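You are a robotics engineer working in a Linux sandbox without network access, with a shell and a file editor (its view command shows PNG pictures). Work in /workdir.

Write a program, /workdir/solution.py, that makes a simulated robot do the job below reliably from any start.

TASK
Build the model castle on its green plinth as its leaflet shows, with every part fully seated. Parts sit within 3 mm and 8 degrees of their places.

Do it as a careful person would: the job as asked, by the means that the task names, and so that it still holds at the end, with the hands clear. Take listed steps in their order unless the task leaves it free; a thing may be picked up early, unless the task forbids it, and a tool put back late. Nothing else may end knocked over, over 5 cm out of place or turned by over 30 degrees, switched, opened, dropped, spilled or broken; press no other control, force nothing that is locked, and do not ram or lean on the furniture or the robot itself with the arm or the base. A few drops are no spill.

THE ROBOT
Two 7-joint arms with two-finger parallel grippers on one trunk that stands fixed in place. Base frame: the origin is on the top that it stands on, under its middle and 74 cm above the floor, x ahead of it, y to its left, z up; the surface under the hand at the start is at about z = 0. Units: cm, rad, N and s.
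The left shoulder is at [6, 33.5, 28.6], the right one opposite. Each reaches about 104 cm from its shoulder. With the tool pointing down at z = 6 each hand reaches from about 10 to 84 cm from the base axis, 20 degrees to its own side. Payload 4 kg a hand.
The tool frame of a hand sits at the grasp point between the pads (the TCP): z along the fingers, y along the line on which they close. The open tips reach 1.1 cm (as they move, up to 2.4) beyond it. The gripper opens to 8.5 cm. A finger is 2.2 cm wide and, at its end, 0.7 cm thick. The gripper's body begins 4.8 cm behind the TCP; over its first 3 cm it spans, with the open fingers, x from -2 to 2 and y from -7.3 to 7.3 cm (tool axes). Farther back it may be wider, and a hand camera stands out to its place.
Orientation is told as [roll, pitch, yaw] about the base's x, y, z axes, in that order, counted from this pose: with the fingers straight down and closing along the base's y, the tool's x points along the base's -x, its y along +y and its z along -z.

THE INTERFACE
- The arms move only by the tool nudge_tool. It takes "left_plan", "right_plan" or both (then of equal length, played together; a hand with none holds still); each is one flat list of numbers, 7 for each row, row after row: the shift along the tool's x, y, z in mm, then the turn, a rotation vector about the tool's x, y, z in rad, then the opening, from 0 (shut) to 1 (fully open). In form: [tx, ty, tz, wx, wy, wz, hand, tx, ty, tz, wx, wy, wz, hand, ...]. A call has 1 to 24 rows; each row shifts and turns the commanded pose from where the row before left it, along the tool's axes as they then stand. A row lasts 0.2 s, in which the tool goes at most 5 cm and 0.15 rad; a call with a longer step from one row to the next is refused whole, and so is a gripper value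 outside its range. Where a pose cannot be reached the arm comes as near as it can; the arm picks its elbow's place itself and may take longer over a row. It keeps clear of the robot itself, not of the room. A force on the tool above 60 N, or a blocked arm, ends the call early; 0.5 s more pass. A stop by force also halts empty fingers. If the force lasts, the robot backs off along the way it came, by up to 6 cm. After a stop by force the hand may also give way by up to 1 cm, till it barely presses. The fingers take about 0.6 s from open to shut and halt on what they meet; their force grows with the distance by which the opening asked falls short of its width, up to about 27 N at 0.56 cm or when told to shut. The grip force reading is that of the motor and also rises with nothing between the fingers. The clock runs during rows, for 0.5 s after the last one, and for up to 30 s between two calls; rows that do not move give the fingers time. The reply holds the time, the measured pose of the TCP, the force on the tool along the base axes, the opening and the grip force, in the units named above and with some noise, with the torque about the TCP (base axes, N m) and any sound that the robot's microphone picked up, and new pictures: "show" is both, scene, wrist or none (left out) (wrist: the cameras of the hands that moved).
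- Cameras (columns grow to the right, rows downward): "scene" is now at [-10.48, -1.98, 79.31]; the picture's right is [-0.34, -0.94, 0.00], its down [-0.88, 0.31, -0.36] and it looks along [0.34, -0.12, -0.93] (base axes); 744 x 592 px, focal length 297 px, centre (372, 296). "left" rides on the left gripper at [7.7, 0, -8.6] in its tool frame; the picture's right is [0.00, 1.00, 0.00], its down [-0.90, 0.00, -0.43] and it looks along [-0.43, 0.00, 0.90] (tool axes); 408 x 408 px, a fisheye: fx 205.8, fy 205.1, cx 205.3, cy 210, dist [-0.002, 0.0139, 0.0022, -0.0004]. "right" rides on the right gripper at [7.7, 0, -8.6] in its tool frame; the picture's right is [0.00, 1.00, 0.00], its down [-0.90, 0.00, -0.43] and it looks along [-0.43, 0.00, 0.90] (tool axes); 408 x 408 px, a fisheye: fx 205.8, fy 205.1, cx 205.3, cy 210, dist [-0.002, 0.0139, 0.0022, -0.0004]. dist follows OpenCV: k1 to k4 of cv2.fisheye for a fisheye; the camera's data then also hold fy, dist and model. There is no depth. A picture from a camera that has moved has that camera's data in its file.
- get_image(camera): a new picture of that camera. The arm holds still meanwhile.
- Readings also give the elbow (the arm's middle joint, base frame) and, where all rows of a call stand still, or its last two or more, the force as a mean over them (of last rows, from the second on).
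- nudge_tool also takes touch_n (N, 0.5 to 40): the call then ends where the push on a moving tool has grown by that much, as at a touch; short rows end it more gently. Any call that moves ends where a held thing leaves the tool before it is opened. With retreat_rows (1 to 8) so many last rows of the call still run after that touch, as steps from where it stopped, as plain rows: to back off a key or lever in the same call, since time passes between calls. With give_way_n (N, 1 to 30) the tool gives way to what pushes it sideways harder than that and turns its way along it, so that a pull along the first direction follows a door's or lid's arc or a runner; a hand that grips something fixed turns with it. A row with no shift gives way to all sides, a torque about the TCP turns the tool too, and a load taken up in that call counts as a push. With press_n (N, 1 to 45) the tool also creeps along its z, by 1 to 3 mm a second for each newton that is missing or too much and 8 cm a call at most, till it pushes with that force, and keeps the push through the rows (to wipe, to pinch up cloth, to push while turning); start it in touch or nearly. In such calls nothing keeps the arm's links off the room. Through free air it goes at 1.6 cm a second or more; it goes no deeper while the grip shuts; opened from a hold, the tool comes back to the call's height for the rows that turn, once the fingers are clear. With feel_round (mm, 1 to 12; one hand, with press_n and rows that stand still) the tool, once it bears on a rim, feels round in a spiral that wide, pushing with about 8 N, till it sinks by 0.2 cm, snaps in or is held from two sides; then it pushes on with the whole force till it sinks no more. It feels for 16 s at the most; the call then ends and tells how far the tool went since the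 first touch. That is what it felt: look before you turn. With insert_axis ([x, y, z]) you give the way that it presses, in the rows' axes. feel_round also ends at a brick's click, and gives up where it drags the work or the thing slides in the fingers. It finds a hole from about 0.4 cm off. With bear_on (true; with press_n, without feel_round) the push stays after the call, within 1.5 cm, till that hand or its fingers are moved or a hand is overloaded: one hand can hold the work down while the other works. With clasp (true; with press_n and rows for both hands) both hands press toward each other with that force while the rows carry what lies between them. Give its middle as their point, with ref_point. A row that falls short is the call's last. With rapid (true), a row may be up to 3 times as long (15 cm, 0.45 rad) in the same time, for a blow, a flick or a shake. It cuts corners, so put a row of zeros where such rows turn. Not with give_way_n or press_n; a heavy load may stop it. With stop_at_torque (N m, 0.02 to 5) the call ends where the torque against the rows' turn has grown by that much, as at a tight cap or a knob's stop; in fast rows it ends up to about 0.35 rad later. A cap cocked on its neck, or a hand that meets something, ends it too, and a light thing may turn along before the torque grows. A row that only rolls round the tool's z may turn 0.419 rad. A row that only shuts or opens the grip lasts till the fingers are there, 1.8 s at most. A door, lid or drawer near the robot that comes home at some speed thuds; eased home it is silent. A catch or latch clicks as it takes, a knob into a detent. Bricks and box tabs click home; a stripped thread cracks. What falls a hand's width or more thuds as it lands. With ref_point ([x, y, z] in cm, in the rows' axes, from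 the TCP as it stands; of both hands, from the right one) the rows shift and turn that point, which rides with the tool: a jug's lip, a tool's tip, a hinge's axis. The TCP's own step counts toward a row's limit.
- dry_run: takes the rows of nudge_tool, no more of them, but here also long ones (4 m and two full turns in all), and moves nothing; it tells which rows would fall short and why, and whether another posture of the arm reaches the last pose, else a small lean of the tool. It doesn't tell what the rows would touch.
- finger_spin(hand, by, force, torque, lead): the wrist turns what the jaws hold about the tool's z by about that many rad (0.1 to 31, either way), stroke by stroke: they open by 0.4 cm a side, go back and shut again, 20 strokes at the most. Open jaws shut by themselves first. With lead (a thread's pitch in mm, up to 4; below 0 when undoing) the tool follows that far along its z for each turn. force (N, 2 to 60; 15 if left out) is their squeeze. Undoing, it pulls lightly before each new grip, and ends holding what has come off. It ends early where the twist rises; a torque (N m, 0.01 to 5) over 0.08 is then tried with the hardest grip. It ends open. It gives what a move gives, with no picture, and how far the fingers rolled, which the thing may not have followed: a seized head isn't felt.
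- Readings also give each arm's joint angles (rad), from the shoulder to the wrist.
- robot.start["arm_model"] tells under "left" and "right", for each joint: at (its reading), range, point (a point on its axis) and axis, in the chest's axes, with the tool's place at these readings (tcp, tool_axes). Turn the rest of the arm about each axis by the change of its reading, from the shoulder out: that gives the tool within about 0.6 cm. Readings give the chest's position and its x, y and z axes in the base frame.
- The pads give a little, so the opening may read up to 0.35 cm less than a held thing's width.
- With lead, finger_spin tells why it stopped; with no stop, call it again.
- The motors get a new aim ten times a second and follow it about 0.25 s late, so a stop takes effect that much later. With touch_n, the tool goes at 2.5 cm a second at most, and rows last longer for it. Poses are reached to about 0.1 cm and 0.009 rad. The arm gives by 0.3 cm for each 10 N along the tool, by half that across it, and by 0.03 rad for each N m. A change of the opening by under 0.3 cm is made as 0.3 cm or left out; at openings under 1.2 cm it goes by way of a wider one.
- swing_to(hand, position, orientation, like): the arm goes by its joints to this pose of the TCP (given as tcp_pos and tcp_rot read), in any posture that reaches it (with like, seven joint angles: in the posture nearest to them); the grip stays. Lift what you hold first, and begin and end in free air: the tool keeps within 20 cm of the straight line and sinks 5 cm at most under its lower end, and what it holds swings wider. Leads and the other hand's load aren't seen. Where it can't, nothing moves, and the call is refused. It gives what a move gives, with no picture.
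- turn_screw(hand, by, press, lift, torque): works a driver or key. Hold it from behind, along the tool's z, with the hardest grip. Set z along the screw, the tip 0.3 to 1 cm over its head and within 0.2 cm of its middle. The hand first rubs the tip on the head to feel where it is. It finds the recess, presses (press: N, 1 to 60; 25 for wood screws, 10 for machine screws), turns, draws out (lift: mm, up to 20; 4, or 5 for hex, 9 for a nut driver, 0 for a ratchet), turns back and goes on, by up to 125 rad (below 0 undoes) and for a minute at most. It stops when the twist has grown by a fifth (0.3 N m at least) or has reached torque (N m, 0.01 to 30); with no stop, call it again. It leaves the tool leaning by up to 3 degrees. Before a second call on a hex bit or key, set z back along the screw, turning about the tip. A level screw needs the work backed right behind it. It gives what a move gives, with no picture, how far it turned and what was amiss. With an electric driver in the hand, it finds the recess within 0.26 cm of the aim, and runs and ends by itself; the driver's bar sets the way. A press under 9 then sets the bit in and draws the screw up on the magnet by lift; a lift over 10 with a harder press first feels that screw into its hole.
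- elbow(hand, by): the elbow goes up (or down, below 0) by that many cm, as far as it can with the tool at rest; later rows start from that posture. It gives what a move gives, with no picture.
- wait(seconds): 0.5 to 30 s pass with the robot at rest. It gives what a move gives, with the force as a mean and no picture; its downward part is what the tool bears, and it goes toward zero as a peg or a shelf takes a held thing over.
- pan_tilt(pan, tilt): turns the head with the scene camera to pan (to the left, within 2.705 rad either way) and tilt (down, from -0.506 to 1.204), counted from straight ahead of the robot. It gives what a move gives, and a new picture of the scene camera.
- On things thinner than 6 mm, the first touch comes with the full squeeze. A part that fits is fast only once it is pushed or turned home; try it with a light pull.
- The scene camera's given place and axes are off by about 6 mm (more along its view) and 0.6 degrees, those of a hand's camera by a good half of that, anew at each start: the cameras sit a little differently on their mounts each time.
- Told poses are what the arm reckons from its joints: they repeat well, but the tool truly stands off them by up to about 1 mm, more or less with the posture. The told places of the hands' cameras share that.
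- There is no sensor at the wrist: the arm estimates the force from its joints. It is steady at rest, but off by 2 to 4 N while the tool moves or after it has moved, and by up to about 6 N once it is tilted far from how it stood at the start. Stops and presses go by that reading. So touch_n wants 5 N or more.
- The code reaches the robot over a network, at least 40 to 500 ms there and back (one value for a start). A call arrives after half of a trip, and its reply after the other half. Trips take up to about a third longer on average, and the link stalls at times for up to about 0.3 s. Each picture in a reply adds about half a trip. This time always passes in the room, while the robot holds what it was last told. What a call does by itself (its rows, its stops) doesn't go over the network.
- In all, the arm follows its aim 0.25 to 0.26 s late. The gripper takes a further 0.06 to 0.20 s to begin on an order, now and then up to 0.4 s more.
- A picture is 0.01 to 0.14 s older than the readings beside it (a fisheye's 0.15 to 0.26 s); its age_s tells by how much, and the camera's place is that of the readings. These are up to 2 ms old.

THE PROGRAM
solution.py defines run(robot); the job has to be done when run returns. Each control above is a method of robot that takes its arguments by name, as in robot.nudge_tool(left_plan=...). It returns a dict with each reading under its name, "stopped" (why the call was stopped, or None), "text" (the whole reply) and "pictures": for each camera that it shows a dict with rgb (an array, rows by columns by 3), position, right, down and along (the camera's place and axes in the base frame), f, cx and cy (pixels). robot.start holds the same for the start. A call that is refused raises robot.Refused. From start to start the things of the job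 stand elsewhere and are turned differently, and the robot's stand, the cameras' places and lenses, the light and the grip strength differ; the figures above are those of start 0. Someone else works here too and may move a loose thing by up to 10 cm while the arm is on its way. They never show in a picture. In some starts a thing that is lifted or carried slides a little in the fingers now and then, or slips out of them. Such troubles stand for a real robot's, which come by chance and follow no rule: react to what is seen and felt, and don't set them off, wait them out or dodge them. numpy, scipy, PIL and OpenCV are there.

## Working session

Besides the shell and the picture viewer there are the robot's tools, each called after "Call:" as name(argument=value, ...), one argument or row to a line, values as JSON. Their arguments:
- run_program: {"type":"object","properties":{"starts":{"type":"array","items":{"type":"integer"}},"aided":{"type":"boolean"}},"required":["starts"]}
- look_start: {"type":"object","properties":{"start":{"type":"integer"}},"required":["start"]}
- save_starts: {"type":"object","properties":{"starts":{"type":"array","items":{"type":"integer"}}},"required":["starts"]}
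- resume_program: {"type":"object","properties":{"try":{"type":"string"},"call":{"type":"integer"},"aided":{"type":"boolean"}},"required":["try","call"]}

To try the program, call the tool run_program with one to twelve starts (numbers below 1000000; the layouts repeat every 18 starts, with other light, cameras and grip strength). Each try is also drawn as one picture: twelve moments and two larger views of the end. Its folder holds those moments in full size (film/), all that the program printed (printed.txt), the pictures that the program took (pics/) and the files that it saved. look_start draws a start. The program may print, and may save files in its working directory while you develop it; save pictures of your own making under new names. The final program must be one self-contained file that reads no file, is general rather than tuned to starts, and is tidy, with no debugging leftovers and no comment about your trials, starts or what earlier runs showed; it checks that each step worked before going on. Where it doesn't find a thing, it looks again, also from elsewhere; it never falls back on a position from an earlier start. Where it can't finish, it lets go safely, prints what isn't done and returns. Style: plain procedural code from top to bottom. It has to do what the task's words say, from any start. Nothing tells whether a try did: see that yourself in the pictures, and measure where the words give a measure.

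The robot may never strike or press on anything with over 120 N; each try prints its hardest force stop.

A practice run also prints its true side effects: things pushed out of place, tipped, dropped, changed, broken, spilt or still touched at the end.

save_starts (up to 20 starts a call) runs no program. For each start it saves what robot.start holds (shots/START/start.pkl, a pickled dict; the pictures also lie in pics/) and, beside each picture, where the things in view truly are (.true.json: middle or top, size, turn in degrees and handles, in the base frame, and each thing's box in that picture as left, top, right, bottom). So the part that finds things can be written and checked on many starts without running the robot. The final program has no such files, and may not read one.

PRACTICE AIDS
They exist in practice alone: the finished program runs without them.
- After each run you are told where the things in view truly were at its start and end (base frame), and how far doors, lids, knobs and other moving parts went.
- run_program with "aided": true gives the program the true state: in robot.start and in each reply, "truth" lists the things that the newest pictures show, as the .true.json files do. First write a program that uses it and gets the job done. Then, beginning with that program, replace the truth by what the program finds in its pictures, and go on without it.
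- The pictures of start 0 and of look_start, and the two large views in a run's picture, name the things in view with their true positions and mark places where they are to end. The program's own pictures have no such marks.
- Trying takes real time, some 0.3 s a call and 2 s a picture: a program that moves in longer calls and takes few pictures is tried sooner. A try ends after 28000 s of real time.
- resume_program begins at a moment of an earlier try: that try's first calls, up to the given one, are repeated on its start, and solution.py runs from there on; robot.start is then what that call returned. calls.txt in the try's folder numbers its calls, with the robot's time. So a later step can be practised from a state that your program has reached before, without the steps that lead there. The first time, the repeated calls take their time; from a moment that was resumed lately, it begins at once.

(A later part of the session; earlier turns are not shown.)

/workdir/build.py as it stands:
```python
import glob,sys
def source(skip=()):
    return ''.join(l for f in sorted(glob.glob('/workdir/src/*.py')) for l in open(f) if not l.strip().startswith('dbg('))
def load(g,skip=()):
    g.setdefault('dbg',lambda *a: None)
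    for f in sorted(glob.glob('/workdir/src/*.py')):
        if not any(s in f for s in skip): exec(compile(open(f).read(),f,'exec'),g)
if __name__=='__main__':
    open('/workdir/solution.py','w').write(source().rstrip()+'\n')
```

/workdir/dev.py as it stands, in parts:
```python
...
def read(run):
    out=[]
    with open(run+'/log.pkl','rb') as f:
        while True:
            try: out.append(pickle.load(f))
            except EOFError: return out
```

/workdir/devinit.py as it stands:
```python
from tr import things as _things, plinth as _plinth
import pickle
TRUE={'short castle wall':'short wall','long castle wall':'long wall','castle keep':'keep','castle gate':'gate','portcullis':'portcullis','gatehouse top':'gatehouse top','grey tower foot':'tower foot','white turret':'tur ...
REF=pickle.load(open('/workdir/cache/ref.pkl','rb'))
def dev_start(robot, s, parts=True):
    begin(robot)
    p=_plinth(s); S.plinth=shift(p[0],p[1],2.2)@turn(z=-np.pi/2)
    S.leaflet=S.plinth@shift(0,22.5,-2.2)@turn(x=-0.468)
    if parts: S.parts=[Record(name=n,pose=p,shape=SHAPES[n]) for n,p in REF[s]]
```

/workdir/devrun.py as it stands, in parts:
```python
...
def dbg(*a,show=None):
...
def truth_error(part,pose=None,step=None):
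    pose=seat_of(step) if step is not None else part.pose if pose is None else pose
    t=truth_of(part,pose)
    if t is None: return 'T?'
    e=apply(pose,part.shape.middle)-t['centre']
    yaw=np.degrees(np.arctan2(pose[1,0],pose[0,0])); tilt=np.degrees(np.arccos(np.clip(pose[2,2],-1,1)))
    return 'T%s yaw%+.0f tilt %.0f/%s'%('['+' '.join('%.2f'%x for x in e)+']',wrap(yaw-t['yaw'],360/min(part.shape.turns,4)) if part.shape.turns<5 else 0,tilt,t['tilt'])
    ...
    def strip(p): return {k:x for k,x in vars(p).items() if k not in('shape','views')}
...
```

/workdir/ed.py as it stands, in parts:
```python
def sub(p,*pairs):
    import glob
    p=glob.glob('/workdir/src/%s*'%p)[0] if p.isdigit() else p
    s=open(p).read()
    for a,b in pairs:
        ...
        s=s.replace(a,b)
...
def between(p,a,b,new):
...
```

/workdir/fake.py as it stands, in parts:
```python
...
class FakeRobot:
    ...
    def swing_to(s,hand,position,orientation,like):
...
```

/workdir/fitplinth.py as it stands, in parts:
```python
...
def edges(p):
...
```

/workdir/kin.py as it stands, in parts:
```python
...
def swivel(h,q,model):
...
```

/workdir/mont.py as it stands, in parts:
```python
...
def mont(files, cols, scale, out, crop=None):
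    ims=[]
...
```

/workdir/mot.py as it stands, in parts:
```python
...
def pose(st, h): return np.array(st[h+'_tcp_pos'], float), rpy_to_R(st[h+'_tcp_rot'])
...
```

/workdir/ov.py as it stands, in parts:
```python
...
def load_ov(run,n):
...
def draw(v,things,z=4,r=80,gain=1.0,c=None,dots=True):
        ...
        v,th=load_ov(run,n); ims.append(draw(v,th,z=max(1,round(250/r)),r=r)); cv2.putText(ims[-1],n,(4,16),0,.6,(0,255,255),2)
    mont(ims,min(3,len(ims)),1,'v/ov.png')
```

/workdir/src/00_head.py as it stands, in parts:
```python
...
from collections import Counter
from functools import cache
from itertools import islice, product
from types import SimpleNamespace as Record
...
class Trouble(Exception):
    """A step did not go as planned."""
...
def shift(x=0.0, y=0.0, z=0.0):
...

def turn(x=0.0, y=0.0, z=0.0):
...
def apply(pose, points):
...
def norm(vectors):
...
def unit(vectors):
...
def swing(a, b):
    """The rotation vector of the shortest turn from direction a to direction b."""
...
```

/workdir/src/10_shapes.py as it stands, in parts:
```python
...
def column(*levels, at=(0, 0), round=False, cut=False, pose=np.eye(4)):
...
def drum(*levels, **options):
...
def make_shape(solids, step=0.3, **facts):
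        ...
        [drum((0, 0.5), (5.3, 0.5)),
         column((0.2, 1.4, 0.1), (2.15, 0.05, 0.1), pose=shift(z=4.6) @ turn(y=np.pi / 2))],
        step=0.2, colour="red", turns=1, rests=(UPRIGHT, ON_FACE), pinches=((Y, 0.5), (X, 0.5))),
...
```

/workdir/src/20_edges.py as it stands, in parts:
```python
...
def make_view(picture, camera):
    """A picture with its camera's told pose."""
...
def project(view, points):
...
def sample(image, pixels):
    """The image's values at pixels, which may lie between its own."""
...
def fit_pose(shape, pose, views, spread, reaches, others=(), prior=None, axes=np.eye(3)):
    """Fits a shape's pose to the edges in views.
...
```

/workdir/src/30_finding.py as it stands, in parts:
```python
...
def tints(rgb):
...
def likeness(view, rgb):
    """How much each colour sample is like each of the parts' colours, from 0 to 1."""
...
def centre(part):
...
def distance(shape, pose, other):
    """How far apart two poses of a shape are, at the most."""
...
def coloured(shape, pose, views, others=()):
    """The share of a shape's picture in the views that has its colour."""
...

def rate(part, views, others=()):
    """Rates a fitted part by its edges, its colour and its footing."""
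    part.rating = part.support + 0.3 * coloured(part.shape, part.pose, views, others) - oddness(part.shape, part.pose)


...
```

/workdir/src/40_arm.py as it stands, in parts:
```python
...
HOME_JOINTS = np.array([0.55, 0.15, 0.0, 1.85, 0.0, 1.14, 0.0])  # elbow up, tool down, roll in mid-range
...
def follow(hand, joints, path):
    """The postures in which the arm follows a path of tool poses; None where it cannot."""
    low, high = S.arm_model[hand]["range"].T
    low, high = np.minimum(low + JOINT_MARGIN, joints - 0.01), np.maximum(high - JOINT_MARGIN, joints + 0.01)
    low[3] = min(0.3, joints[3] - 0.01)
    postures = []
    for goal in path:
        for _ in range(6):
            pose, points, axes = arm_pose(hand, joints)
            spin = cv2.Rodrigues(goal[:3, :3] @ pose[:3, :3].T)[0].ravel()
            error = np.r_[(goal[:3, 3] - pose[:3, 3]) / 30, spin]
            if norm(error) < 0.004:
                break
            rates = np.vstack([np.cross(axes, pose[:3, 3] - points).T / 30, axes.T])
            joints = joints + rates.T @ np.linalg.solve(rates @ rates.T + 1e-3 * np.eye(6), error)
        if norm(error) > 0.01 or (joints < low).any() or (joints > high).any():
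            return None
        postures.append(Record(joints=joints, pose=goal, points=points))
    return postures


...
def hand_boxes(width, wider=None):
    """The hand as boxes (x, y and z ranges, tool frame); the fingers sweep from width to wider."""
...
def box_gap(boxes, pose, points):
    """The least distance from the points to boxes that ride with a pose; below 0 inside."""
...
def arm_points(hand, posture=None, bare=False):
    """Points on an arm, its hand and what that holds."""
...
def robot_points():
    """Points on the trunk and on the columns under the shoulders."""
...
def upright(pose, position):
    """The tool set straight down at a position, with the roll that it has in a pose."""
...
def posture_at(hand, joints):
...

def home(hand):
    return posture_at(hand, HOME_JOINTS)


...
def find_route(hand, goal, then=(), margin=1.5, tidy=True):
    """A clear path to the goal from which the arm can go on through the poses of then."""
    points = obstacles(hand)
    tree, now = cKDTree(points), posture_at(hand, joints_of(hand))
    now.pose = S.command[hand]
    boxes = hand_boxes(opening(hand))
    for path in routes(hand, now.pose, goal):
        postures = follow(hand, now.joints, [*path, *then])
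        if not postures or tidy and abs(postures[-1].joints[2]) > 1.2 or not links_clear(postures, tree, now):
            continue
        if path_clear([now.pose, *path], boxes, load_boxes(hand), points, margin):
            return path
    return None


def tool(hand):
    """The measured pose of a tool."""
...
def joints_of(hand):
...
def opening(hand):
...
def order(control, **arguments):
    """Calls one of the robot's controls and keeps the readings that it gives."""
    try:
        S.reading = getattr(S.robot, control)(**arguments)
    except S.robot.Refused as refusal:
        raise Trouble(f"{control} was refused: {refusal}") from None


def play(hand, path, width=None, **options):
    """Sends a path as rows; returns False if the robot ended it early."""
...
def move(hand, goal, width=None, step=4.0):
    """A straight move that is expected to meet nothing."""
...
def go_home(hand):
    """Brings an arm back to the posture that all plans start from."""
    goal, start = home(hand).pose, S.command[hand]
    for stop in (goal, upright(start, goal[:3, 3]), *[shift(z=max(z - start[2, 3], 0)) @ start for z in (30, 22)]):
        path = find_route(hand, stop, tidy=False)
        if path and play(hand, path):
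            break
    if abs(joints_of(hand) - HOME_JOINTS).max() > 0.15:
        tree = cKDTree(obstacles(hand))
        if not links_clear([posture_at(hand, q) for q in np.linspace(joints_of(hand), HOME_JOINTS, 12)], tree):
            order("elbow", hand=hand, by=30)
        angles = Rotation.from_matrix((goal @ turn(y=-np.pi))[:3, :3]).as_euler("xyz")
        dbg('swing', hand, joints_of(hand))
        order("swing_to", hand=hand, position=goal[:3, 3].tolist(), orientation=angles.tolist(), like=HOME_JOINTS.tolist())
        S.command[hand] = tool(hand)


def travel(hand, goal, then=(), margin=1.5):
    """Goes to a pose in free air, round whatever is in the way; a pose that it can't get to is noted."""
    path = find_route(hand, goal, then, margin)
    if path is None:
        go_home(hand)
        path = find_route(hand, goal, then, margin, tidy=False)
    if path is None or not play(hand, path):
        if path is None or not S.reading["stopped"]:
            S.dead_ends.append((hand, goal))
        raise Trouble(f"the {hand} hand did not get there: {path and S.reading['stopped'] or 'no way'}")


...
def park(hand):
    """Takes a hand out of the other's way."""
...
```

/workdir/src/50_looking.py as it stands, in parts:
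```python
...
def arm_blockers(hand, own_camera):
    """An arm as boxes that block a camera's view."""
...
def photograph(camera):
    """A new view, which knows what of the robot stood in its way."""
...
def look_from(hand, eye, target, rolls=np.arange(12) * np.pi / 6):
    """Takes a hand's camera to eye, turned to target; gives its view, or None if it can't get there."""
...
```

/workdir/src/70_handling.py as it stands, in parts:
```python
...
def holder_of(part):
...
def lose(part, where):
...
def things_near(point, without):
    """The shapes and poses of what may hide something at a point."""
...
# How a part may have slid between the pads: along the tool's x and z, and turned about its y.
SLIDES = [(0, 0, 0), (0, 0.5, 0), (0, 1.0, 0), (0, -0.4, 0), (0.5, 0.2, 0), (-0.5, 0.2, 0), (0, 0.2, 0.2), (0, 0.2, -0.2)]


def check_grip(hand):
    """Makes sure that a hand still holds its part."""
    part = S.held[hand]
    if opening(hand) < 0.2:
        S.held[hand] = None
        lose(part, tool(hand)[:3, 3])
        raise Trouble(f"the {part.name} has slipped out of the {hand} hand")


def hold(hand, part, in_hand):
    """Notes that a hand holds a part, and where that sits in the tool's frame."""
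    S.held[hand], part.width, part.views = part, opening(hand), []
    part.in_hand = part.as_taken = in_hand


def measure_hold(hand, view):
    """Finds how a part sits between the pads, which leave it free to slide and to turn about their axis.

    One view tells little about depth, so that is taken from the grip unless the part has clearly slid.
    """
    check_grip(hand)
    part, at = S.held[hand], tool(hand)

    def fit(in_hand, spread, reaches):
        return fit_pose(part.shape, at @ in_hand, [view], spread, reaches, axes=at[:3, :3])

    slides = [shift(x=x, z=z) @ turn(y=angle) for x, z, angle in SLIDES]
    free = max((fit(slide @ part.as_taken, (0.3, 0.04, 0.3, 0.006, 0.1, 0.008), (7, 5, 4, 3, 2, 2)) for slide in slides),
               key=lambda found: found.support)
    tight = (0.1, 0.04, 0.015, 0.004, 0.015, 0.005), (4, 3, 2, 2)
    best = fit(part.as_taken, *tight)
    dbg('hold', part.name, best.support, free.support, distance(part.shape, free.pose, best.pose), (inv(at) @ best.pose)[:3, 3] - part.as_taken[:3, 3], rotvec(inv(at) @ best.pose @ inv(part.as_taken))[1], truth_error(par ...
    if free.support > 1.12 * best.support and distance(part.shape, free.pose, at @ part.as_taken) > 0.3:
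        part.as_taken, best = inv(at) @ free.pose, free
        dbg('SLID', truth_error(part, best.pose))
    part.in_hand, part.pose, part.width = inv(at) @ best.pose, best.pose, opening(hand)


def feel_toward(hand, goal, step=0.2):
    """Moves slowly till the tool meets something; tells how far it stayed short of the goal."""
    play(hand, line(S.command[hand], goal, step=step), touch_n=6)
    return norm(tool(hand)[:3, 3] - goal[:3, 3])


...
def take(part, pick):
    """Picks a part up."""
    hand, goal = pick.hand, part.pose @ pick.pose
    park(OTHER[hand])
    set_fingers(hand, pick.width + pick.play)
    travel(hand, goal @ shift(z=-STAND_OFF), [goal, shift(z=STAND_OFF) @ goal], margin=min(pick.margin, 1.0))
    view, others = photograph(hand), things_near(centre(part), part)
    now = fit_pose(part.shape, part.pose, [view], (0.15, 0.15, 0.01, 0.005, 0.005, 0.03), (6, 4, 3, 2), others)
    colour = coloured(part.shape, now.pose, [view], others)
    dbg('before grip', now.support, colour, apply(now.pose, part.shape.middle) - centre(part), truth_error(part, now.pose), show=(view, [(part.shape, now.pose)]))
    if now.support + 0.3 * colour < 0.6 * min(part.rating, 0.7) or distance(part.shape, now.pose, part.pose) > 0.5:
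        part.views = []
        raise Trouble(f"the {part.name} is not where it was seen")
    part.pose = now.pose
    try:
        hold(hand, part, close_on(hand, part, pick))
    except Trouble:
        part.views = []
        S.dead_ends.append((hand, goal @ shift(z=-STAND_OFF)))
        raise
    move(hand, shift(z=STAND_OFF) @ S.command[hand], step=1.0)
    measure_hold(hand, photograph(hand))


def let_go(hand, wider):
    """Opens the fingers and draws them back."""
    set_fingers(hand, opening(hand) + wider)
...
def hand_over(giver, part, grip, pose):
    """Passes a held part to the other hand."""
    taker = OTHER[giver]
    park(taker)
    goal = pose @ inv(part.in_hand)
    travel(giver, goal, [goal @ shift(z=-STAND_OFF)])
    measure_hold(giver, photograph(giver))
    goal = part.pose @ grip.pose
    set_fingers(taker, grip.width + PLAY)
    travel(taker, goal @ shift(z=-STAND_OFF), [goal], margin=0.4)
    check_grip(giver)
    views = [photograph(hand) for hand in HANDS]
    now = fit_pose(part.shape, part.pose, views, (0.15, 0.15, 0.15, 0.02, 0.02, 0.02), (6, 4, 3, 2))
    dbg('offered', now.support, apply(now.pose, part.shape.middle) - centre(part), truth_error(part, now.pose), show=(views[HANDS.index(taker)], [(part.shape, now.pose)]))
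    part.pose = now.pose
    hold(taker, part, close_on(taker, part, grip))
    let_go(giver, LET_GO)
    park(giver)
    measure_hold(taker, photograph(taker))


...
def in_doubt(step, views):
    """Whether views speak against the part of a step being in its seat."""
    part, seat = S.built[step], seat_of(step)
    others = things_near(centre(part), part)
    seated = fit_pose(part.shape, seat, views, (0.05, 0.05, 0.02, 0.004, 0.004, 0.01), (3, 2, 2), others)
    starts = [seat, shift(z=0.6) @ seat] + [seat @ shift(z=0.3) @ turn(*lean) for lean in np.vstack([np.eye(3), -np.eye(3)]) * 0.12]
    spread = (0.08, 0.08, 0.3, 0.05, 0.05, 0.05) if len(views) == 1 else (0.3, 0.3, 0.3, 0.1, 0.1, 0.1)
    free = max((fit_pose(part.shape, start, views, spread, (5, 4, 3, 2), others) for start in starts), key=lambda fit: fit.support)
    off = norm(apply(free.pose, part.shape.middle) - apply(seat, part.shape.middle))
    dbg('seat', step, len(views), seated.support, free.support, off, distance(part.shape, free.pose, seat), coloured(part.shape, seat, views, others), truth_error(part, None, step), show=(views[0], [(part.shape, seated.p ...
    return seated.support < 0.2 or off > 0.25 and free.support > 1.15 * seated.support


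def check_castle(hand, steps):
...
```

```bash
cd /workdir; for s in 36 37 42; do sed -n '/STEP 14/,/seat 14/p' runs/018_start$s/dbg.txt | grep -v "recheck\|plinth\|base" | cut -c12-130; done; python3 - <<'E'
from ov import *
import re
ims=[]
for s in (36,37,42):
    t=open('runs/018_start%d/dbg.txt'%s).read().split('STEP 14')[1]
    ns=[re.findall(r'%s.*<ov(\d+)>'%k,t) for k in('before grip','hold flag')]
    for n in (ns[0][0],ns[1][-1]):
        v,th=load_ov('018_start%d'%s,n); ims.append(draw(v,th[:1],z=4,r=55,gain=1.2)); cv2.putText(ims[-1],'%d %s'%(s,n),(4,16),0,.6,(0,255,255),2)
mont(ims[::2]+ims[1::2],3,1,'v/ov.png')
E
```

```text
 STEP 14 flag
 inspected flag 3 0.76 0.35 [0.28 -0.08 -0.05] T[0.07 -0.04 -0.18] yaw+4 tilt 3/4
 pick right place 0.50 0.28 0.60 0.00 0.05
 before grip 0.43 1.30 [0.04 -0.07 0.00] T[0.11 -0.11 -0.18] yaw+5 tilt 3/4 <ov103>
 closed 0.12 False 0.48 0.50 (3.40 0.00 -0.40)
 hold flag 0.28 0.28 0.48 [-0.058 0.002 0.000] -0.00 T[0.07 -0.09 -0.20] yaw+6 tilt 3/4 <ov104>
 action place
 hold flag 0.32 0.33 0.06 [-0.018 -0.018 0.000] -0.00 T[0.10 0.02 -0.28] yaw+5 tilt 0/1 <ov105>
 hold flag 0.30 0.34 0.06 [-0.006 -0.005 0.002] -0.00 T[0.04 -0.08 -0.27] yaw+6 tilt 0/1 <ov106>
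 touch 0 [0.15 0.10 -0.14] (1.10 0.40 1.00) False T[-0.02 -0.04 -0.03] yaw+6 tilt 0/1
 seat 14 1 0.34 0.44 0.33 0.60 1.27 T[-0.02 0.06 -0.03] yaw+6 tilt 0/2 <ov107>
 STEP 14 flag
 inspected flag 3 0.78 0.39 [0.046 0.029 -0.029] T[0.01 0.05 -0.27] yaw-0 tilt 4/2
 pick right place 0.50 0.28 0.60 0.00 0.07
 before grip 0.46 1.26 [-0.03 -0.06 0.00] T[-0.02 -0.01 -0.27] yaw-1 tilt 4/2 <ov79>
 closed 0.05 False 0.49 0.50 (-2.00 0.60 1.20)
 hold flag 0.38 0.37 0.03 [-0.019 -0.021 0.001] -0.00 T[-0.05 -0.02 -0.25] yaw-2 tilt 4/2 <ov80>
 action place
 hold flag 0.47 0.49 0.14 [0.022 0.030 -0.002] 0.00 T[0.01 -0.04 -0.33] yaw-2 tilt 0/2 <ov81>
 hold flag 0.41 0.42 0.04 [-0.08 -0.03 0.00] -0.00 T[-0.16 -0.15 -0.30] yaw-2 tilt 0/2 <ov82>
 touch 0 [0.02 -0.01 -0.20] (-1.10 0.90 4.80) False T[-0.11 -0.05 -0.11] yaw-2 tilt 0/2
 seat 14 1 0.35 0.44 0.32 0.60 1.24 T[-0.11 0.15 -0.01] yaw-2 tilt 0/4 <ov83>
 STEP 14 flag
 inspected flag 3 0.82 0.41 [0.032 -0.047 -0.037] T[0.11 0.05 -0.23] yaw+0 tilt 4/4
 pick right place 0.50 0.28 0.60 0.00 0.07
 before grip 0.49 1.23 [-0.00 -0.12 0.00] T[0.11 -0.07 -0.23] yaw+1 tilt 4/4 <ov111>
 closed 0.02 False 0.49 0.50 (-0.30 1.10 -1.10)
 hold flag 0.34 0.37 0.25 [0.006 0.029 -0.002] 0.00 T[0.09 0.01 -0.21] yaw+3 tilt 4/3 <ov112>
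 action place
 hold flag 0.41 0.44 0.20 [-0.045 0.021 -0.000] -0.00 T[0.12 -0.09 -0.23] yaw+3 tilt 0/1 <ov113>
 hold flag 0.34 0.42 0.24 [0.001 0.002 -0.002] 0.00 T[0.07 -0.01 -0.29] yaw+3 tilt 0/1 <ov114>
 touch 0 [0.02 0.09 -0.13] (0.40 0.30 2.40) False T[0.02 -0.01 -0.12] yaw+3 tilt 0/1
 seat 14 1 0.42 0.48 0.08 0.12 1.30 T[0.02 0.09 -0.02] yaw+3 tilt 0/1 <ov115>
```

View /workdir/v/ov.png

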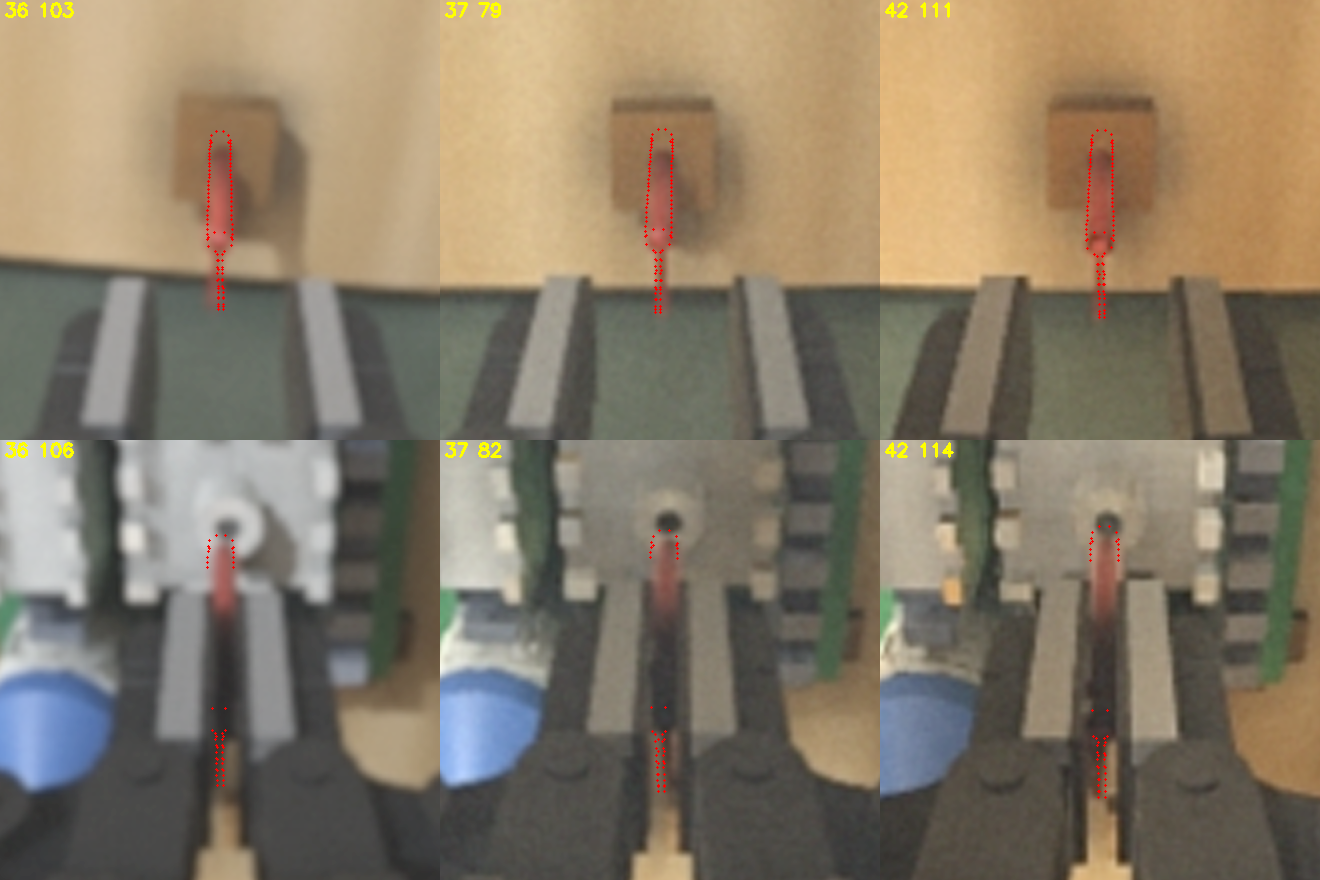

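```bash
cd /workdir; cat > rv.py <<'E'
"""rebuild views of a run: RV('018_start36').view(n)"""
from devrun import *
import devrun as D, json, glob, dev
from PIL import Image
from ov import draw, load_ov
from mont import mont
class RV:
    def __init__(s,run):
        s.d=glob.glob('/workdir/runs/%s*'%run)[0]; s.L=dev.read(s.d); s.run=run; s.R=[]; last={}
        for name,kw,r in s.L: last={**last,**r}; s.R.append(last)
        st=s.L[0][2]
        S.arm_model={h:{k:np.array(v) for k,v in st['arm_model'][h].items()} for h in HANDS}; S.chest=np.array(st['chest position']); S.robot_points=robot_points()
        s.log=[l for l in open(s.d+'/dbg.txt').read().split('\n') if l[:4].strip().isdigit()]
    def ov(s,n): return load_ov(s.run,n)
    def images(s,a,b): return [n for n in range(a,b+1) if s.L[n][0]=='get_image']
    def view(s,n):
        cam=s.L[n][1]['camera']; f='%s/pics/%03d_%s'%(s.d,n,cam)
        p=json.load(open(f+'.json')); p['rgb']=np.array(Image.open(f+'.png').convert('RGB')); S.reading=s.R[n]
        v=make_view(p,cam); v.blockers=[(FIXED_BOXES,np.eye(4))]+[b for h in HANDS for b in arm_blockers(h,h==cam)]
        v.truth=s.R[n]['truth']; v.n=n; return v
    def find(s,word): return [(int(l[:4]),l) for l in s.log if word in l]
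E
python3 - <<'E'
from rv import *
ims=[]
for run in ('018_start36','018_start37','018_start42'):
    r=RV(run); n,l=r.find('inspected flag')[0]; k=r.find('before grip')[-1][1].split('<ov')[1][:-1]
    v0,th=r.ov(k); t=[t for t in v0.truth if 'flag' in t['name']][0]; print(t)
    for m in r.images(n-8,n)[-3:]:
        v=r.view(m); ims.append(draw(v,th,z=5,r=40,gain=1.2))
mont(ims,3,1,'v/ov.png')
E
```

```text
{'name': 'red flag', 'centre': [41.5, -43.5, 3.5], 'size': [2.4, 0.5, 5.3], 'yaw': -90.0, 'tilt': 4, 'foot_top_z': [0.8, 6.2]}Traceback (most recent call last):
  File "<stdin>", line 7, in <module>
  File "/workdir/rv.py", line 18, in view
    p=json.load(open(f+'.json')); p['rgb']=np.array(Image.open(f+'.png').convert('RGB')); S.reading=s.R[n]
                ~~~~^^^^^^^^^^^
FileNotFoundError: [Errno 2] No such file or directory: '/workdir/runs/018_start36/pics/558_right.json'
```

View /workdir/v/ov.png

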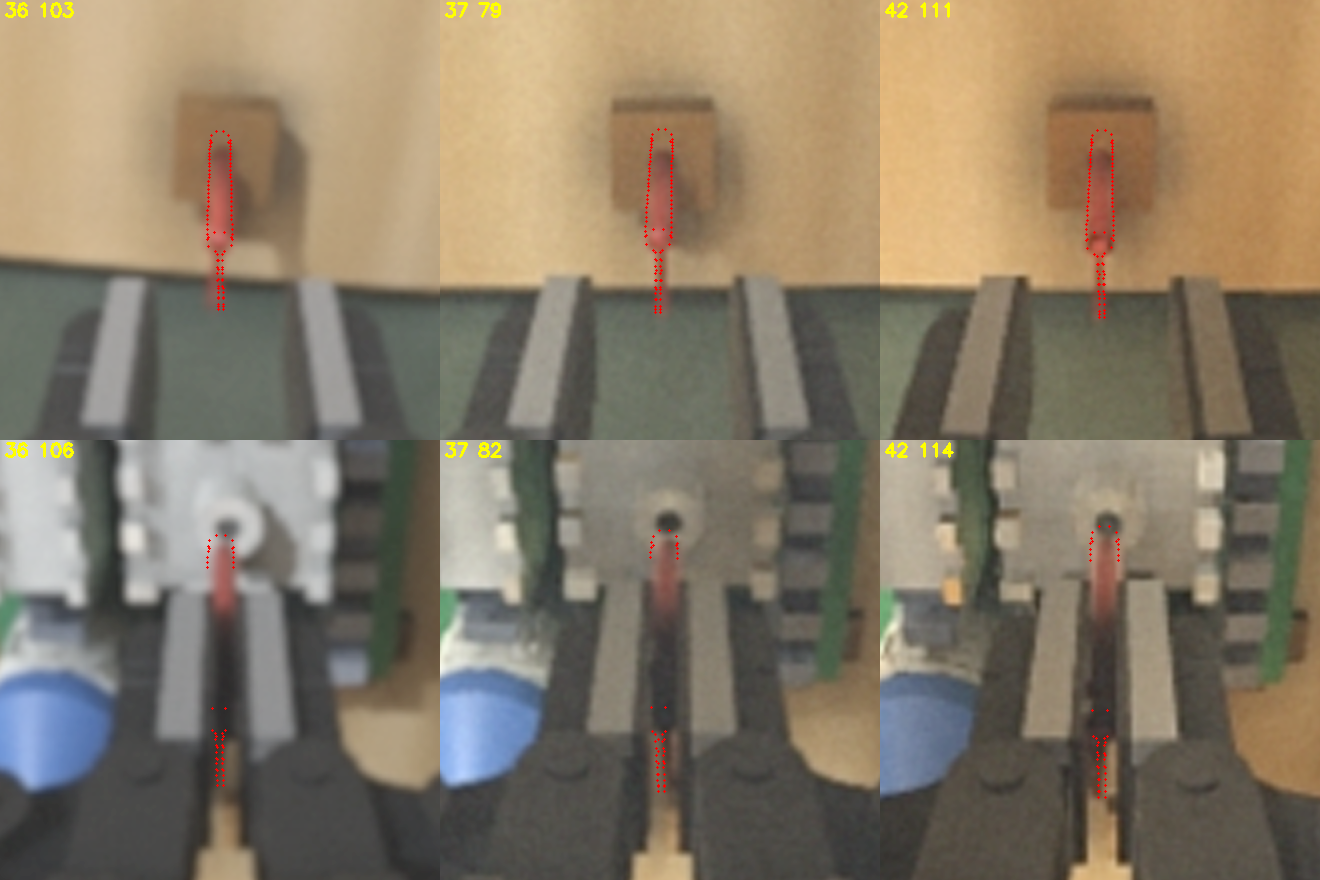

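```bash
cd /workdir; ls runs/018_start36/pics | grep png | tr '\n' ' ' | tail -c 700; echo; ls runs/018_start36/pics | wc -l; ls runs/018_start36; sed -n '555,560p' runs/018_start36/calls.txt | cut -c1-100; df -h /workdir | tail -1; du -sh runs
```

```text
 494_left.png 496_left.png 501_left.png 503_left.png 505_left.png 507_left.png 510_left.png 515_left.png 517_left.png 519_left.png 525_left.png 528_right.png 530_right.png 532_right.png 535_right.png 540_right.png 542_right.png 544_right.png 550_right.png 552_right.png 555_right.png 557_right.png 560_right.png 565_right.png 568_right.png 570_right.png 575_right.png 581_right.png 586_right.png 591_right.png 597_right.png 599_right.png 601_right.png 603_right.png 606_right.png 610_right.png 613_right.png 615_right.png 619_right.png 624_right.png 626_right.png 628_right.png 633_right.png 635_right.png 637_right.png 639_right.png 642_right.png 646_left.png 648_left.png 650_left.png 652_left.png 
376
calls.txt
dbg.txt
film
film.png
log.pkl
ov
pics
printed.txt
solution.py
state384.pkl
555 1128.5 s get_image
556 1136.1 s nudge_tool
557 1141.3 s nudge_tool
558 1141.6 s get_image
559 1147.6 s nudge_tool
560 1153.0 s nudge_tool
/dev/vda        252G  3.1G   79G   4% /
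1.4G	runs
```

```bash
cd /workdir; python3 - <<'E'
s=open('rv.py').read()
s=s.replace("f='%s/pics/%03d_%s'%(s.d,n,cam)","f=s.files[n][:-4]")
s=s.replace("    def ov(s,n)","""        fs=sorted((f for f in glob.glob(s.d+'/pics/*.png') if not f.split('/')[-1].startswith('000_')),key=lambda f:int(f.split('/')[-1].split('_')[0]))
        ns=[n for n,(name,kw,r) in enumerate(s.L) if name in('get_image','pan_tilt')]; assert len(ns)==len(fs),(len(ns),len(fs)); s.files=dict(zip(ns,fs))
    def ov(s,n)""")
open('rv.py','w').write(s)
E
python3 - <<'E'
from rv import *
ims=[]
for run in ('018_start36','018_start37','018_start42'):
    r=RV(run); n,l=r.find('inspected flag')[0]; k=r.find('before grip')[-1][1].split('<ov')[1][:-1]
    v0,th=r.ov(k)
    for m in r.images(n-8,n)[-3:]:
        v=r.view(m); ims.append(draw(v,th,z=6,r=34,gain=1.2))
mont(ims,3,1,'v/ov.png')
E
```

```text
(no output)
```

View /workdir/v/ov.png

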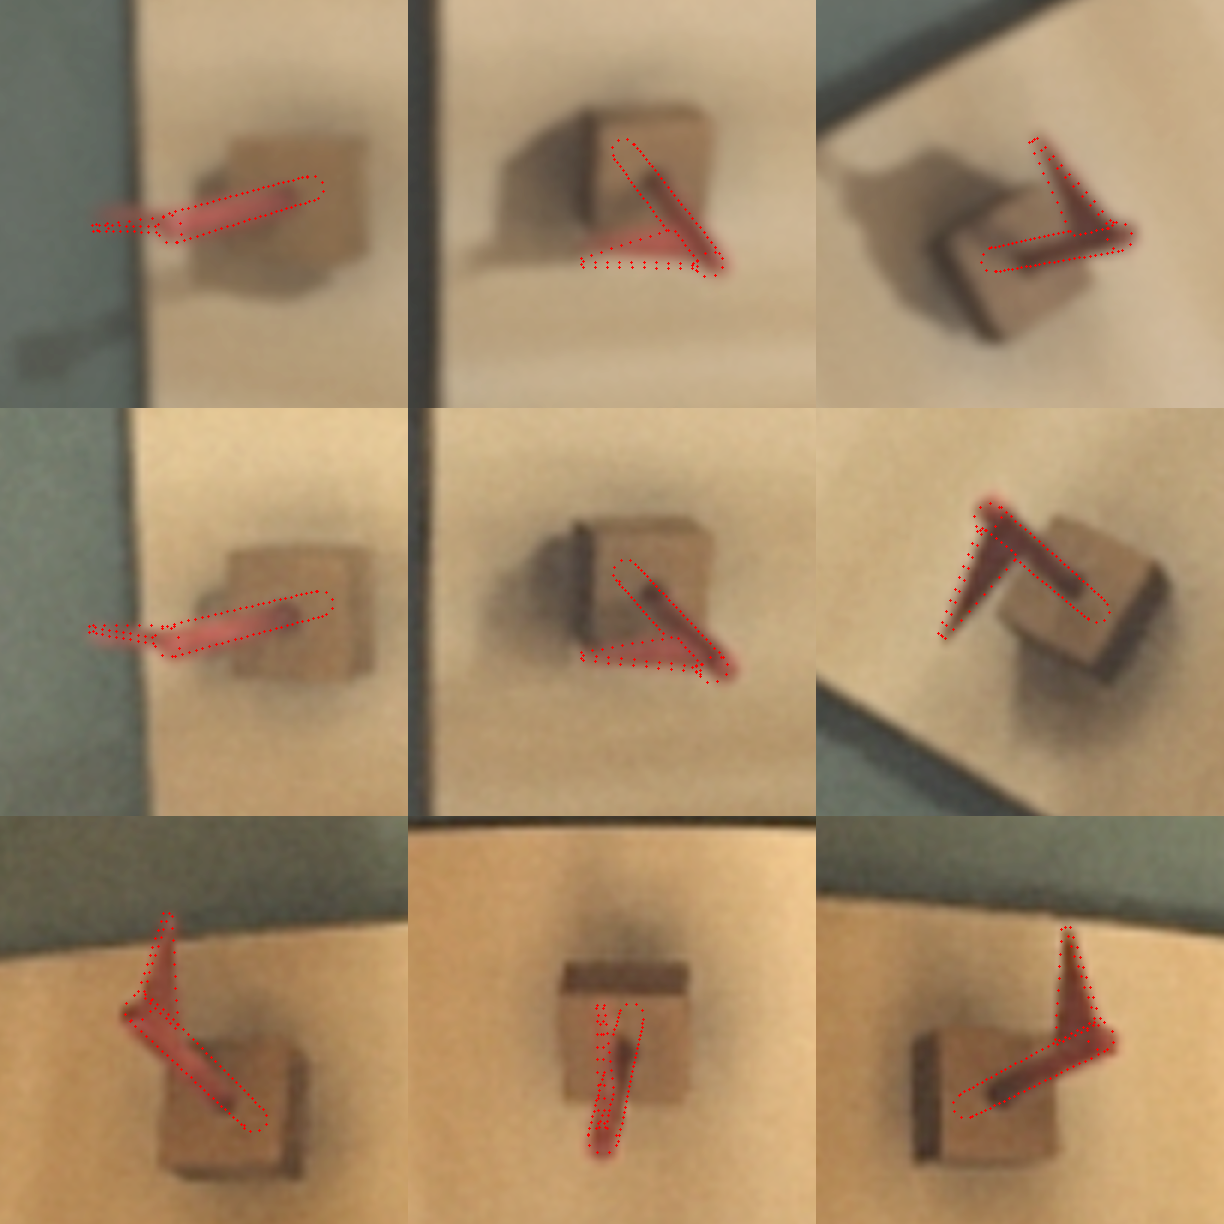

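```bash
cd /workdir; cat > t4.py <<'E'
from rv import *
def flagshape(zc,h): return make_shape([drum((0,0.5),(5.3,0.5)),column((0.2,h,0.1),(2.15,0.05,0.1),pose=shift(z=zc)@turn(y=np.pi/2))],step=.2,colour='red',turns=1)
def pennant(shape,pose,views,mode):
    pts=shape.skin[shape.skin[:,0]>0.9]*(1,0,1); A=np.arange(-.3,.301,.01)
    P=np.array([apply(pose@turn(z=a),pts) for a in A]); sc=0
    for v in views:
        rgb=sample(v.smooth,project(v,P))
        sc=sc+(np.log(rgb[...,0]/rgb[...,1]) if mode==0 else -tints(rgb)[...,1] if mode==1 else likeness(v,rgb)[...,4]).mean(1)
    return A[np.argmax(sc)]
for zc,h in((4.6,1.4),(4.35,1.4),(4.3,1.2)):
  sh=flagshape(zc,h); print(zc,h)
  for run in ('018_start36','018_start37','018_start42'):
    r=RV(run); n,l=r.find('inspected flag')[0]; k=r.find('before grip')[-1][1].split('<ov')[1][:-1]
    v0,th=r.ov(k); t=[t for t in v0.truth if 'flag' in t['name']][0]
    V=[r.view(m) for m in r.images(n-8,n)[-3:]]
    f=fit_pose(sh,th[0][1],V,(.4,.4,.3,.06,.06,.2),(5,4,3,2,2,2)); yaw=lambda p:np.degrees(np.arctan2(p[1,0],p[0,0]))
    g=fit_pose(sh,f.pose,[v0],(0.15, 0.15, 0.01, 0.005, 0.005, 0.03), (6, 4, 3, 2))
    out=[round(f.support,2),(apply(f.pose,sh.middle)-t['centre']).round(2),round(yaw(f.pose)-t['yaw'])]
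    out+=[[round(yaw(p@turn(z=pennant(sh,p,W,m)))-t['yaw']) for m in range(3)] for p,W in((f.pose,V),(g.pose,[v0]))]
    n,l=r.find('seat 14 1')[0]; v1,th=r.ov(l.split('<ov')[1][:-1]); t=[t for t in v1.truth if 'flag' in t['name']][0]
    g=fit_pose(sh,th[0][1],[v1],(0.05, 0.05, 0.02, 0.03, 0.03, 0.01), (3,3, 2, 2))
    n,l=r.find('seat 14 4')[-1]; V=[r.view(m) for m in r.images(n-9,n)[-4:]]; f=fit_pose(sh,th[0][1],V,(.3,.3,.3,.06,.06,.2),(5,4,3,2,2,2))
    out+=[[round(yaw(p@turn(z=pennant(sh,p,W,m)))-t['yaw']) for m in range(3)] for p,W in((g.pose,[v1]),(f.pose,V))]+[round(yaw(f.pose)-t['yaw'])]
    print('  ',*out)
E
python3 t4.py
```

```text
4.6 1.4
   0.38 [ 0.06 -0.04 -0.23] 3 [-1, -1, 0] [0, 0, 0] [0, 1, 1] [-3, -1, 0] 1
   0.41 [-0.    0.05 -0.34] -2 [0, 0, -1] [1, 1, 1] [1, 1, 2] [-3, -2, 0] -1
   0.4 [ 0.13  0.03 -0.22] -1 [-1, -1, -1] [-1, -1, -1] [0, 1, -1] [-2, -2, 0] 2
4.35 1.4
   0.38 [ 0.07 -0.07  0.01] 3 [-1, -1, 0] [0, 0, 1] [1, 1, 2] [-3, -2, -1] 1
   0.41 [-0.01  0.05 -0.16] -3 [1, 1, -1] [0, 0, 1] [0, 0, 1] [-3, -2, -1] -1
   0.4 [ 0.05  0.02 -0.08] -5 [0, 0, -2] [-1, -1, -1] [0, 1, -1] [0, -2, 0] 3
4.3 1.2
   0.38 [ 0.1  -0.07  0.06] 5 [0, -1, 0] [1, 1, 1] [1, 1, 2] [-3, -2, 0] 1
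   0.41 [-0.01  0.04 -0.1 ] -3 [1, 1, -1] [1, 1, 1] [0, 0, 0] [-2, -2, 0] -1
   0.38 [ 0.04  0.03 -0.13] -6 [0, 1, -2] [-1, -1, -1] [1, 1, -1] [1, 0, 1] 4
```

```bash
cd /workdir; cat ed.py; python3 - <<'E'
from ed import *
sub('10',("pose=shift(z=4.6) @ turn(y=np.pi / 2)","pose=shift(z=4.3) @ turn(y=np.pi / 2)"))
sub('30',('''def rate(part, views, others=()):''','''def by_pennant(part, pose, views):
    """A flag's pose, turned on its pole to where the views show most red; the pennant is too thin for edges."""
    if part.name != "flag":
        return pose
    pennant = part.shape.skin[part.shape.skin[:, 0] > 0.9] * (1, 0, 1)
    poses = [pose @ turn(z=angle) for angle in np.arange(-0.4, 0.41, 0.01)]
    points = np.array([apply(pose, pennant) for pose in poses])
    red = sum(likeness(view, sample(view.smooth, project(view, points)))[..., PART_COLOURS.index("red")] for view in views)
    return poses[ndimage.gaussian_filter1d(red.mean(1), 2).argmax()]


def rate(part, views, others=()):'''),
("""                 views, others)
    rate(part, views, others)""","""                 views, others)
    if views:
        part.pose = by_pennant(part, part.pose, views)
    rate(part, views, others)"""))
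sub('40',("    low[3] = min(0.3, joints[3] - 0.01)\n","    low[[3, 5]] = np.minimum(0.25, joints[[3, 5]] - 0.01)  # elbow and wrist never straighten\n"),
('''    """Calls one of the robot's controls and keeps the readings that it gives."""
    try:
        S.reading = getattr(S.robot, control)(**arguments)
    except S.robot.Refused as refusal:
        raise Trouble(f"{control} was refused: {refusal}") from None
''','''    """Calls one of the robot's controls, keeps its readings and makes sure that the hands still hold their parts."""
    try:
        S.reading = getattr(S.robot, control)(**arguments)
    except S.robot.Refused as refusal:
        raise Trouble(f"{control} was refused: {refusal}") from None
    if "left the tool" in str(S.reading["stopped"]):
        S.reading = {**S.robot.wait(seconds=1), "stopped": S.reading["stopped"]}  # the fingers are still closing
    for hand, part in S.held.items():
        if part and opening(hand) < 0.2:
            S.held[hand] = None
            if not holder_of(part):
                lose(part, tool(hand)[:3, 3])
            raise Trouble(f"the {part.name} has slipped out of the {hand} hand")
'''))
between('40','    if abs(joints_of(hand) - HOME_JOINTS).max() > 0.15:','def travel(','''    if abs(joints_of(hand)[2]) > 0.6:
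        order("elbow", hand=hand, by=30)
    if abs(joints_of(hand) - HOME_JOINTS).max() > 0.15:
        angles = Rotation.from_matrix((goal @ turn(y=-np.pi))[:3, :3]).as_euler("xyz")
        dbg('swing', hand, joints_of(hand))
        with suppress(S.robot.Refused):
            S.reading = S.robot.swing_to(hand=hand, position=goal[:3, 3].tolist(), orientation=angles.tolist(),
                                         like=HOME_JOINTS.tolist())
    S.command[hand] = tool(hand)


''')
sub('00',("from functools import cache\n","from contextlib import suppress\nfrom functools import cache\n"))
E
grep -n "def between" -A8 ed.py | head -0; sed -n '/^def go_home/,/^def travel/p' src/40_arm.py
```

```text
def sub(p,*pairs):
    import glob
    p=glob.glob('/workdir/src/%s*'%p)[0] if p.isdigit() else p
    s=open(p).read()
    for a,b in pairs:
        assert s.count(a)==1,(p,a,s.count(a))
        s=s.replace(a,b)
    open(p,'w').write(s)
def between(p,a,b,new):
    import glob
    p=glob.glob('/workdir/src/%s*'%p)[0]
    s=open(p).read(); i=s.index(a); j=s.index(b,i+1) if b else len(s)
    open(p,'w').write(s[:i]+new+s[j:])
def go_home(hand):
    """Brings an arm back to the posture that all plans start from."""
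    goal, start = home(hand).pose, S.command[hand]
    for stop in (goal, upright(start, goal[:3, 3]), *[shift(z=max(z - start[2, 3], 0)) @ start for z in (30, 22)]):
        path = find_route(hand, stop, tidy=False)
        if path and play(hand, path):
            break
    if abs(joints_of(hand)[2]) > 0.6:
        order("elbow", hand=hand, by=30)
    if abs(joints_of(hand) - HOME_JOINTS).max() > 0.15:
        angles = Rotation.from_matrix((goal @ turn(y=-np.pi))[:3, :3]).as_euler("xyz")
        dbg('swing', hand, joints_of(hand))
        with suppress(S.robot.Refused):
            S.reading = S.robot.swing_to(hand=hand, position=goal[:3, 3].tolist(), orientation=angles.tolist(),
                                         like=HOME_JOINTS.tolist())
    S.command[hand] = tool(hand)


def travel(hand, goal, then=(), margin=1.5):
```

```bash
cd /workdir; python3 - <<'E'
from ed import *
between('40','def go_home(','def travel(','''def go_home(hand):
    """Brings an arm back to the posture that all plans start from, or as near to that as it safely can."""
    goal, start = home(hand).pose, S.command[hand]
    for stop in (goal, upright(start, goal[:3, 3]), *[shift(z=max(z - start[2, 3], 0)) @ start for z in (30, 22)]):
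        path = find_route(hand, stop, tidy=False)
        if path and play(hand, path):
            break
    between = [posture_at(hand, joints) for joints in np.linspace(joints_of(hand), HOME_JOINTS, 6)]
    others = cKDTree(arm_points(OTHER[hand]))
    if tool(hand)[2, 3] < 20 or min(others.query(arm_points(hand, posture)[::5])[0].min() for posture in between) < 3:
        return
    if swivel(between[0]) > 0.35:
        order("elbow", hand=hand, by=30)
    if abs(joints_of(hand) - HOME_JOINTS).max() > 0.15:
        angles = Rotation.from_matrix((goal @ turn(y=-np.pi))[:3, :3]).as_euler("xyz")
        dbg('swing', hand, joints_of(hand))
        with suppress(S.robot.Refused):
            S.reading = S.robot.swing_to(hand=hand, position=goal[:3, 3].tolist(), orientation=angles.tolist(),
                                         like=HOME_JOINTS.tolist())
    S.command[hand] = tool(hand)


''')
sub('40',("tidy and abs(postures[-1].joints[2]) > 1.2","tidy and swivel(postures[-1]) > 0.6"),
('''def home(hand):''','''def swivel(posture):
    """How far an arm's elbow has drifted round the line from shoulder to wrist, from straight up."""
    shoulder, elbow, wrist = posture.points[1::2]
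    return norm(swing(*unit(np.cross(wrist - shoulder, [UP, elbow - shoulder]))))


def home(hand):'''))
between('70','def check_grip(','def hold(','')
between('70','def measure_hold(','def feel_toward(','''def fit_hold(hand, views, slides, spread, reaches):
    """Fits a held part, which the pads leave free to slide and to turn about their axis; gives its pose."""
    part, at = S.held[hand], tool(hand)
    others = things_near(centre(part), part)
    fits = [fit_pose(part.shape, at @ shift(x=x, z=z) @ turn(y=angle) @ part.as_taken, views, spread, reaches, others,
                     axes=at[:3, :3]) for x, z, angle in slides]
    return max(fits, key=lambda fit: fit.support + 0.3 * coloured(part.shape, fit.pose, views, others))


def refine_hold(hand, view):
    """Corrects a held part's place by the hand's own view, which tells little about depth and tilt.

    Tells whether the part looks as if it had slid.
    """
    part, at = S.held[hand], tool(hand)
    part.pose = at @ part.as_taken
    near = fit_hold(hand, [view], SLIDES[:1], (0.1, 0.04, 0.015, 0.004, 0.015, 0.005), (4, 3, 2, 2))
    free = fit_hold(hand, [view], SLIDES[:9], *LOOSE_HOLD)
    apart = np.median(norm(project(view, apply(free.pose, part.shape.skin)) - project(view, apply(near.pose, part.shape.skin))))
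    dbg('hold', part.name, near.support, free.support, apart, (inv(at) @ near.pose)[:3, 3] - part.as_taken[:3, 3], truth_error(part, near.pose), show=(view, [(part.shape, near.pose), (part.shape, free.pose)]))
    part.pose, part.in_hand = near.pose, inv(at) @ near.pose
    return apart > 2 and free.support > 1.25 * near.support


def measure_hold(hand, views):
    """Finds a held part by views from both hands; tells whether it has slid."""
    part, at = S.held[hand], tool(hand)
    part.pose = at @ part.as_taken
    fit = fit_hold(hand, views, SLIDES, *LOOSE_HOLD)
    slid = distance(part.shape, fit.pose, part.pose) > 0.25
    dbg('SLID' if slid else 'measured', fit.support, distance(part.shape, fit.pose, part.pose), truth_error(part), truth_error(part, fit.pose), show=(views[-1], [(part.shape, part.pose), (part.shape, fit.pose)]))
    if slid:
        part.pose, part.as_taken = fit.pose, inv(at) @ fit.pose
    part.in_hand, part.width = part.as_taken, opening(hand)
    return slid


def side_view(hand):
    """A view of a held part from the other hand, as nearly along the line between the pads as can be; or None."""
    at, target = tool(hand), centre(S.held[hand])
    toward = unit((6, -SIDE[hand] * 33, target[2]) - target)
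    ways = [unit(np.array([np.cos(a), np.sin(a), rise])) for a in np.arange(16) * np.pi / 8 for rise in (0.45, 0.8)]
    for way in sorted(ways, key=lambda way: -abs(way @ at[:3, 1]) - 0.3 * way @ toward):
        sight = np.linspace(target + 3 * way, target + 20 * way, 18)
        if abs(way @ at[:3, 1]) > 0.45 and box_gap(hand_boxes(opening(hand))[-3:], at, sight) > 1:
            view = look_from(OTHER[hand], sight[-1], target)
            if view:
                return view
    return None


''')
sub('70',('''SLIDES = [(0, 0, 0), (0, 0.5, 0), (0, 1.0, 0), (0, -0.4, 0), (0.5, 0.2, 0), (-0.5, 0.2, 0), (0, 0.2, 0.2), (0, 0.2, -0.2)]
''','''SLIDES = sorted(product((0, 0.5, -0.5), (0, 0.5, 1.0, -0.4), (0, 0.17, -0.17, 0.35, -0.35)), key=np.count_nonzero)[:40]
LOOSE_HOLD = (0.3, 0.04, 0.3, 0.006, 0.1, 0.008), (6, 5, 4, 3, 2, 2)
'''),
('''    part.pose = now.pose
    try:
''','''    part.pose = by_pennant(part, now.pose, [view])
    try:
'''),
('''    move(hand, shift(z=STAND_OFF) @ S.command[hand], step=1.0)
    measure_hold(hand, photograph(hand))
''','''    move(hand, shift(z=STAND_OFF) @ S.command[hand], step=1.0)
'''),
('''    measure_hold(hand, photograph(hand))
    move(hand, shift(z=1) @ pose @ inv(part.in_hand), step=2)
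    feel_toward(hand, shift(z=-0.4) @ pose @ inv(part.in_hand))
    check_grip(hand)
''','''    feel_toward(hand, shift(z=-0.6) @ pose @ inv(part.in_hand), step=0.3)
'''),
('''    measure_hold(giver, photograph(giver))
    goal = part.pose @ grip.pose
''','''    part.pose = tool(giver) @ part.in_hand
    goal = part.pose @ grip.pose
'''),
('''    park(giver)
    measure_hold(taker, photograph(taker))
''','''    park(giver)
'''))
between('70','    check_grip(giver)','    hold(taker,','''    if measure_hold(giver, [photograph(giver), photograph(taker)]):
        raise Trouble(f"the {part.name} has slid in the {giver} hand")
    view = photograph(taker)
    part.pose = fit_pose(part.shape, part.pose, [view], (0.1, 0.1, 0.1, 0.01, 0.01, 0.01), (4, 3, 2)).pose
    dbg('offered', truth_error(part), show=(view, [(part.shape, part.pose)]))
''')
E
sed -n '/^def hand_over/,/^def sight_plinth/p' src/70_handling.py
```

```text
def hand_over(giver, part, grip, pose):
    """Passes a held part to the other hand."""
    taker = OTHER[giver]
    park(taker)
    goal = pose @ inv(part.in_hand)
    travel(giver, goal, [goal @ shift(z=-STAND_OFF)])
    part.pose = tool(giver) @ part.in_hand
    goal = part.pose @ grip.pose
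    set_fingers(taker, grip.width + PLAY)
    travel(taker, goal @ shift(z=-STAND_OFF), [goal], margin=0.4)
    if measure_hold(giver, [photograph(giver), photograph(taker)]):
        raise Trouble(f"the {part.name} has slid in the {giver} hand")
    view = photograph(taker)
    part.pose = fit_pose(part.shape, part.pose, [view], (0.1, 0.1, 0.1, 0.01, 0.01, 0.01), (4, 3, 2)).pose
    dbg('offered', truth_error(part), show=(view, [(part.shape, part.pose)]))
    hold(taker, part, close_on(taker, part, grip))
    let_go(giver, LET_GO)
    park(giver)


def recover():
    """After a mishap: notes what a hand has lost, and backs the hands away from whatever they are near."""
    for hand in HANDS:
        S.command[hand] = tool(hand)
        if S.held[hand] and opening(hand) < 0.2:
            lose(S.held[hand], tool(hand)[:3, 3])
            S.held[hand] = None
    for hand in sorted(HANDS, key=lambda hand: S.held[hand] is not None):
        at = tool(hand)
        if box_gap(hand_boxes(opening(hand)), at, obstacles(hand)) < 2.5 or at[2, 3] < 14:
            feel_toward(hand, shift(z=STAND_OFF) @ at if S.held[hand] else at @ shift(z=-STAND_OFF), step=0.5)


# ---------------------------------------------------------------- seating a part

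SEATED = 0.25  # how far over its seat a part may seem to be when it is down
SEARCH = [np.zeros(3)] * 2 + [radius * np.array([np.cos(k * 2.4), np.sin(k * 2.4), 0])
                              for k, radius in enumerate(np.linspace(0.05, 0.15, 12))]


def sight_plinth(views):
```

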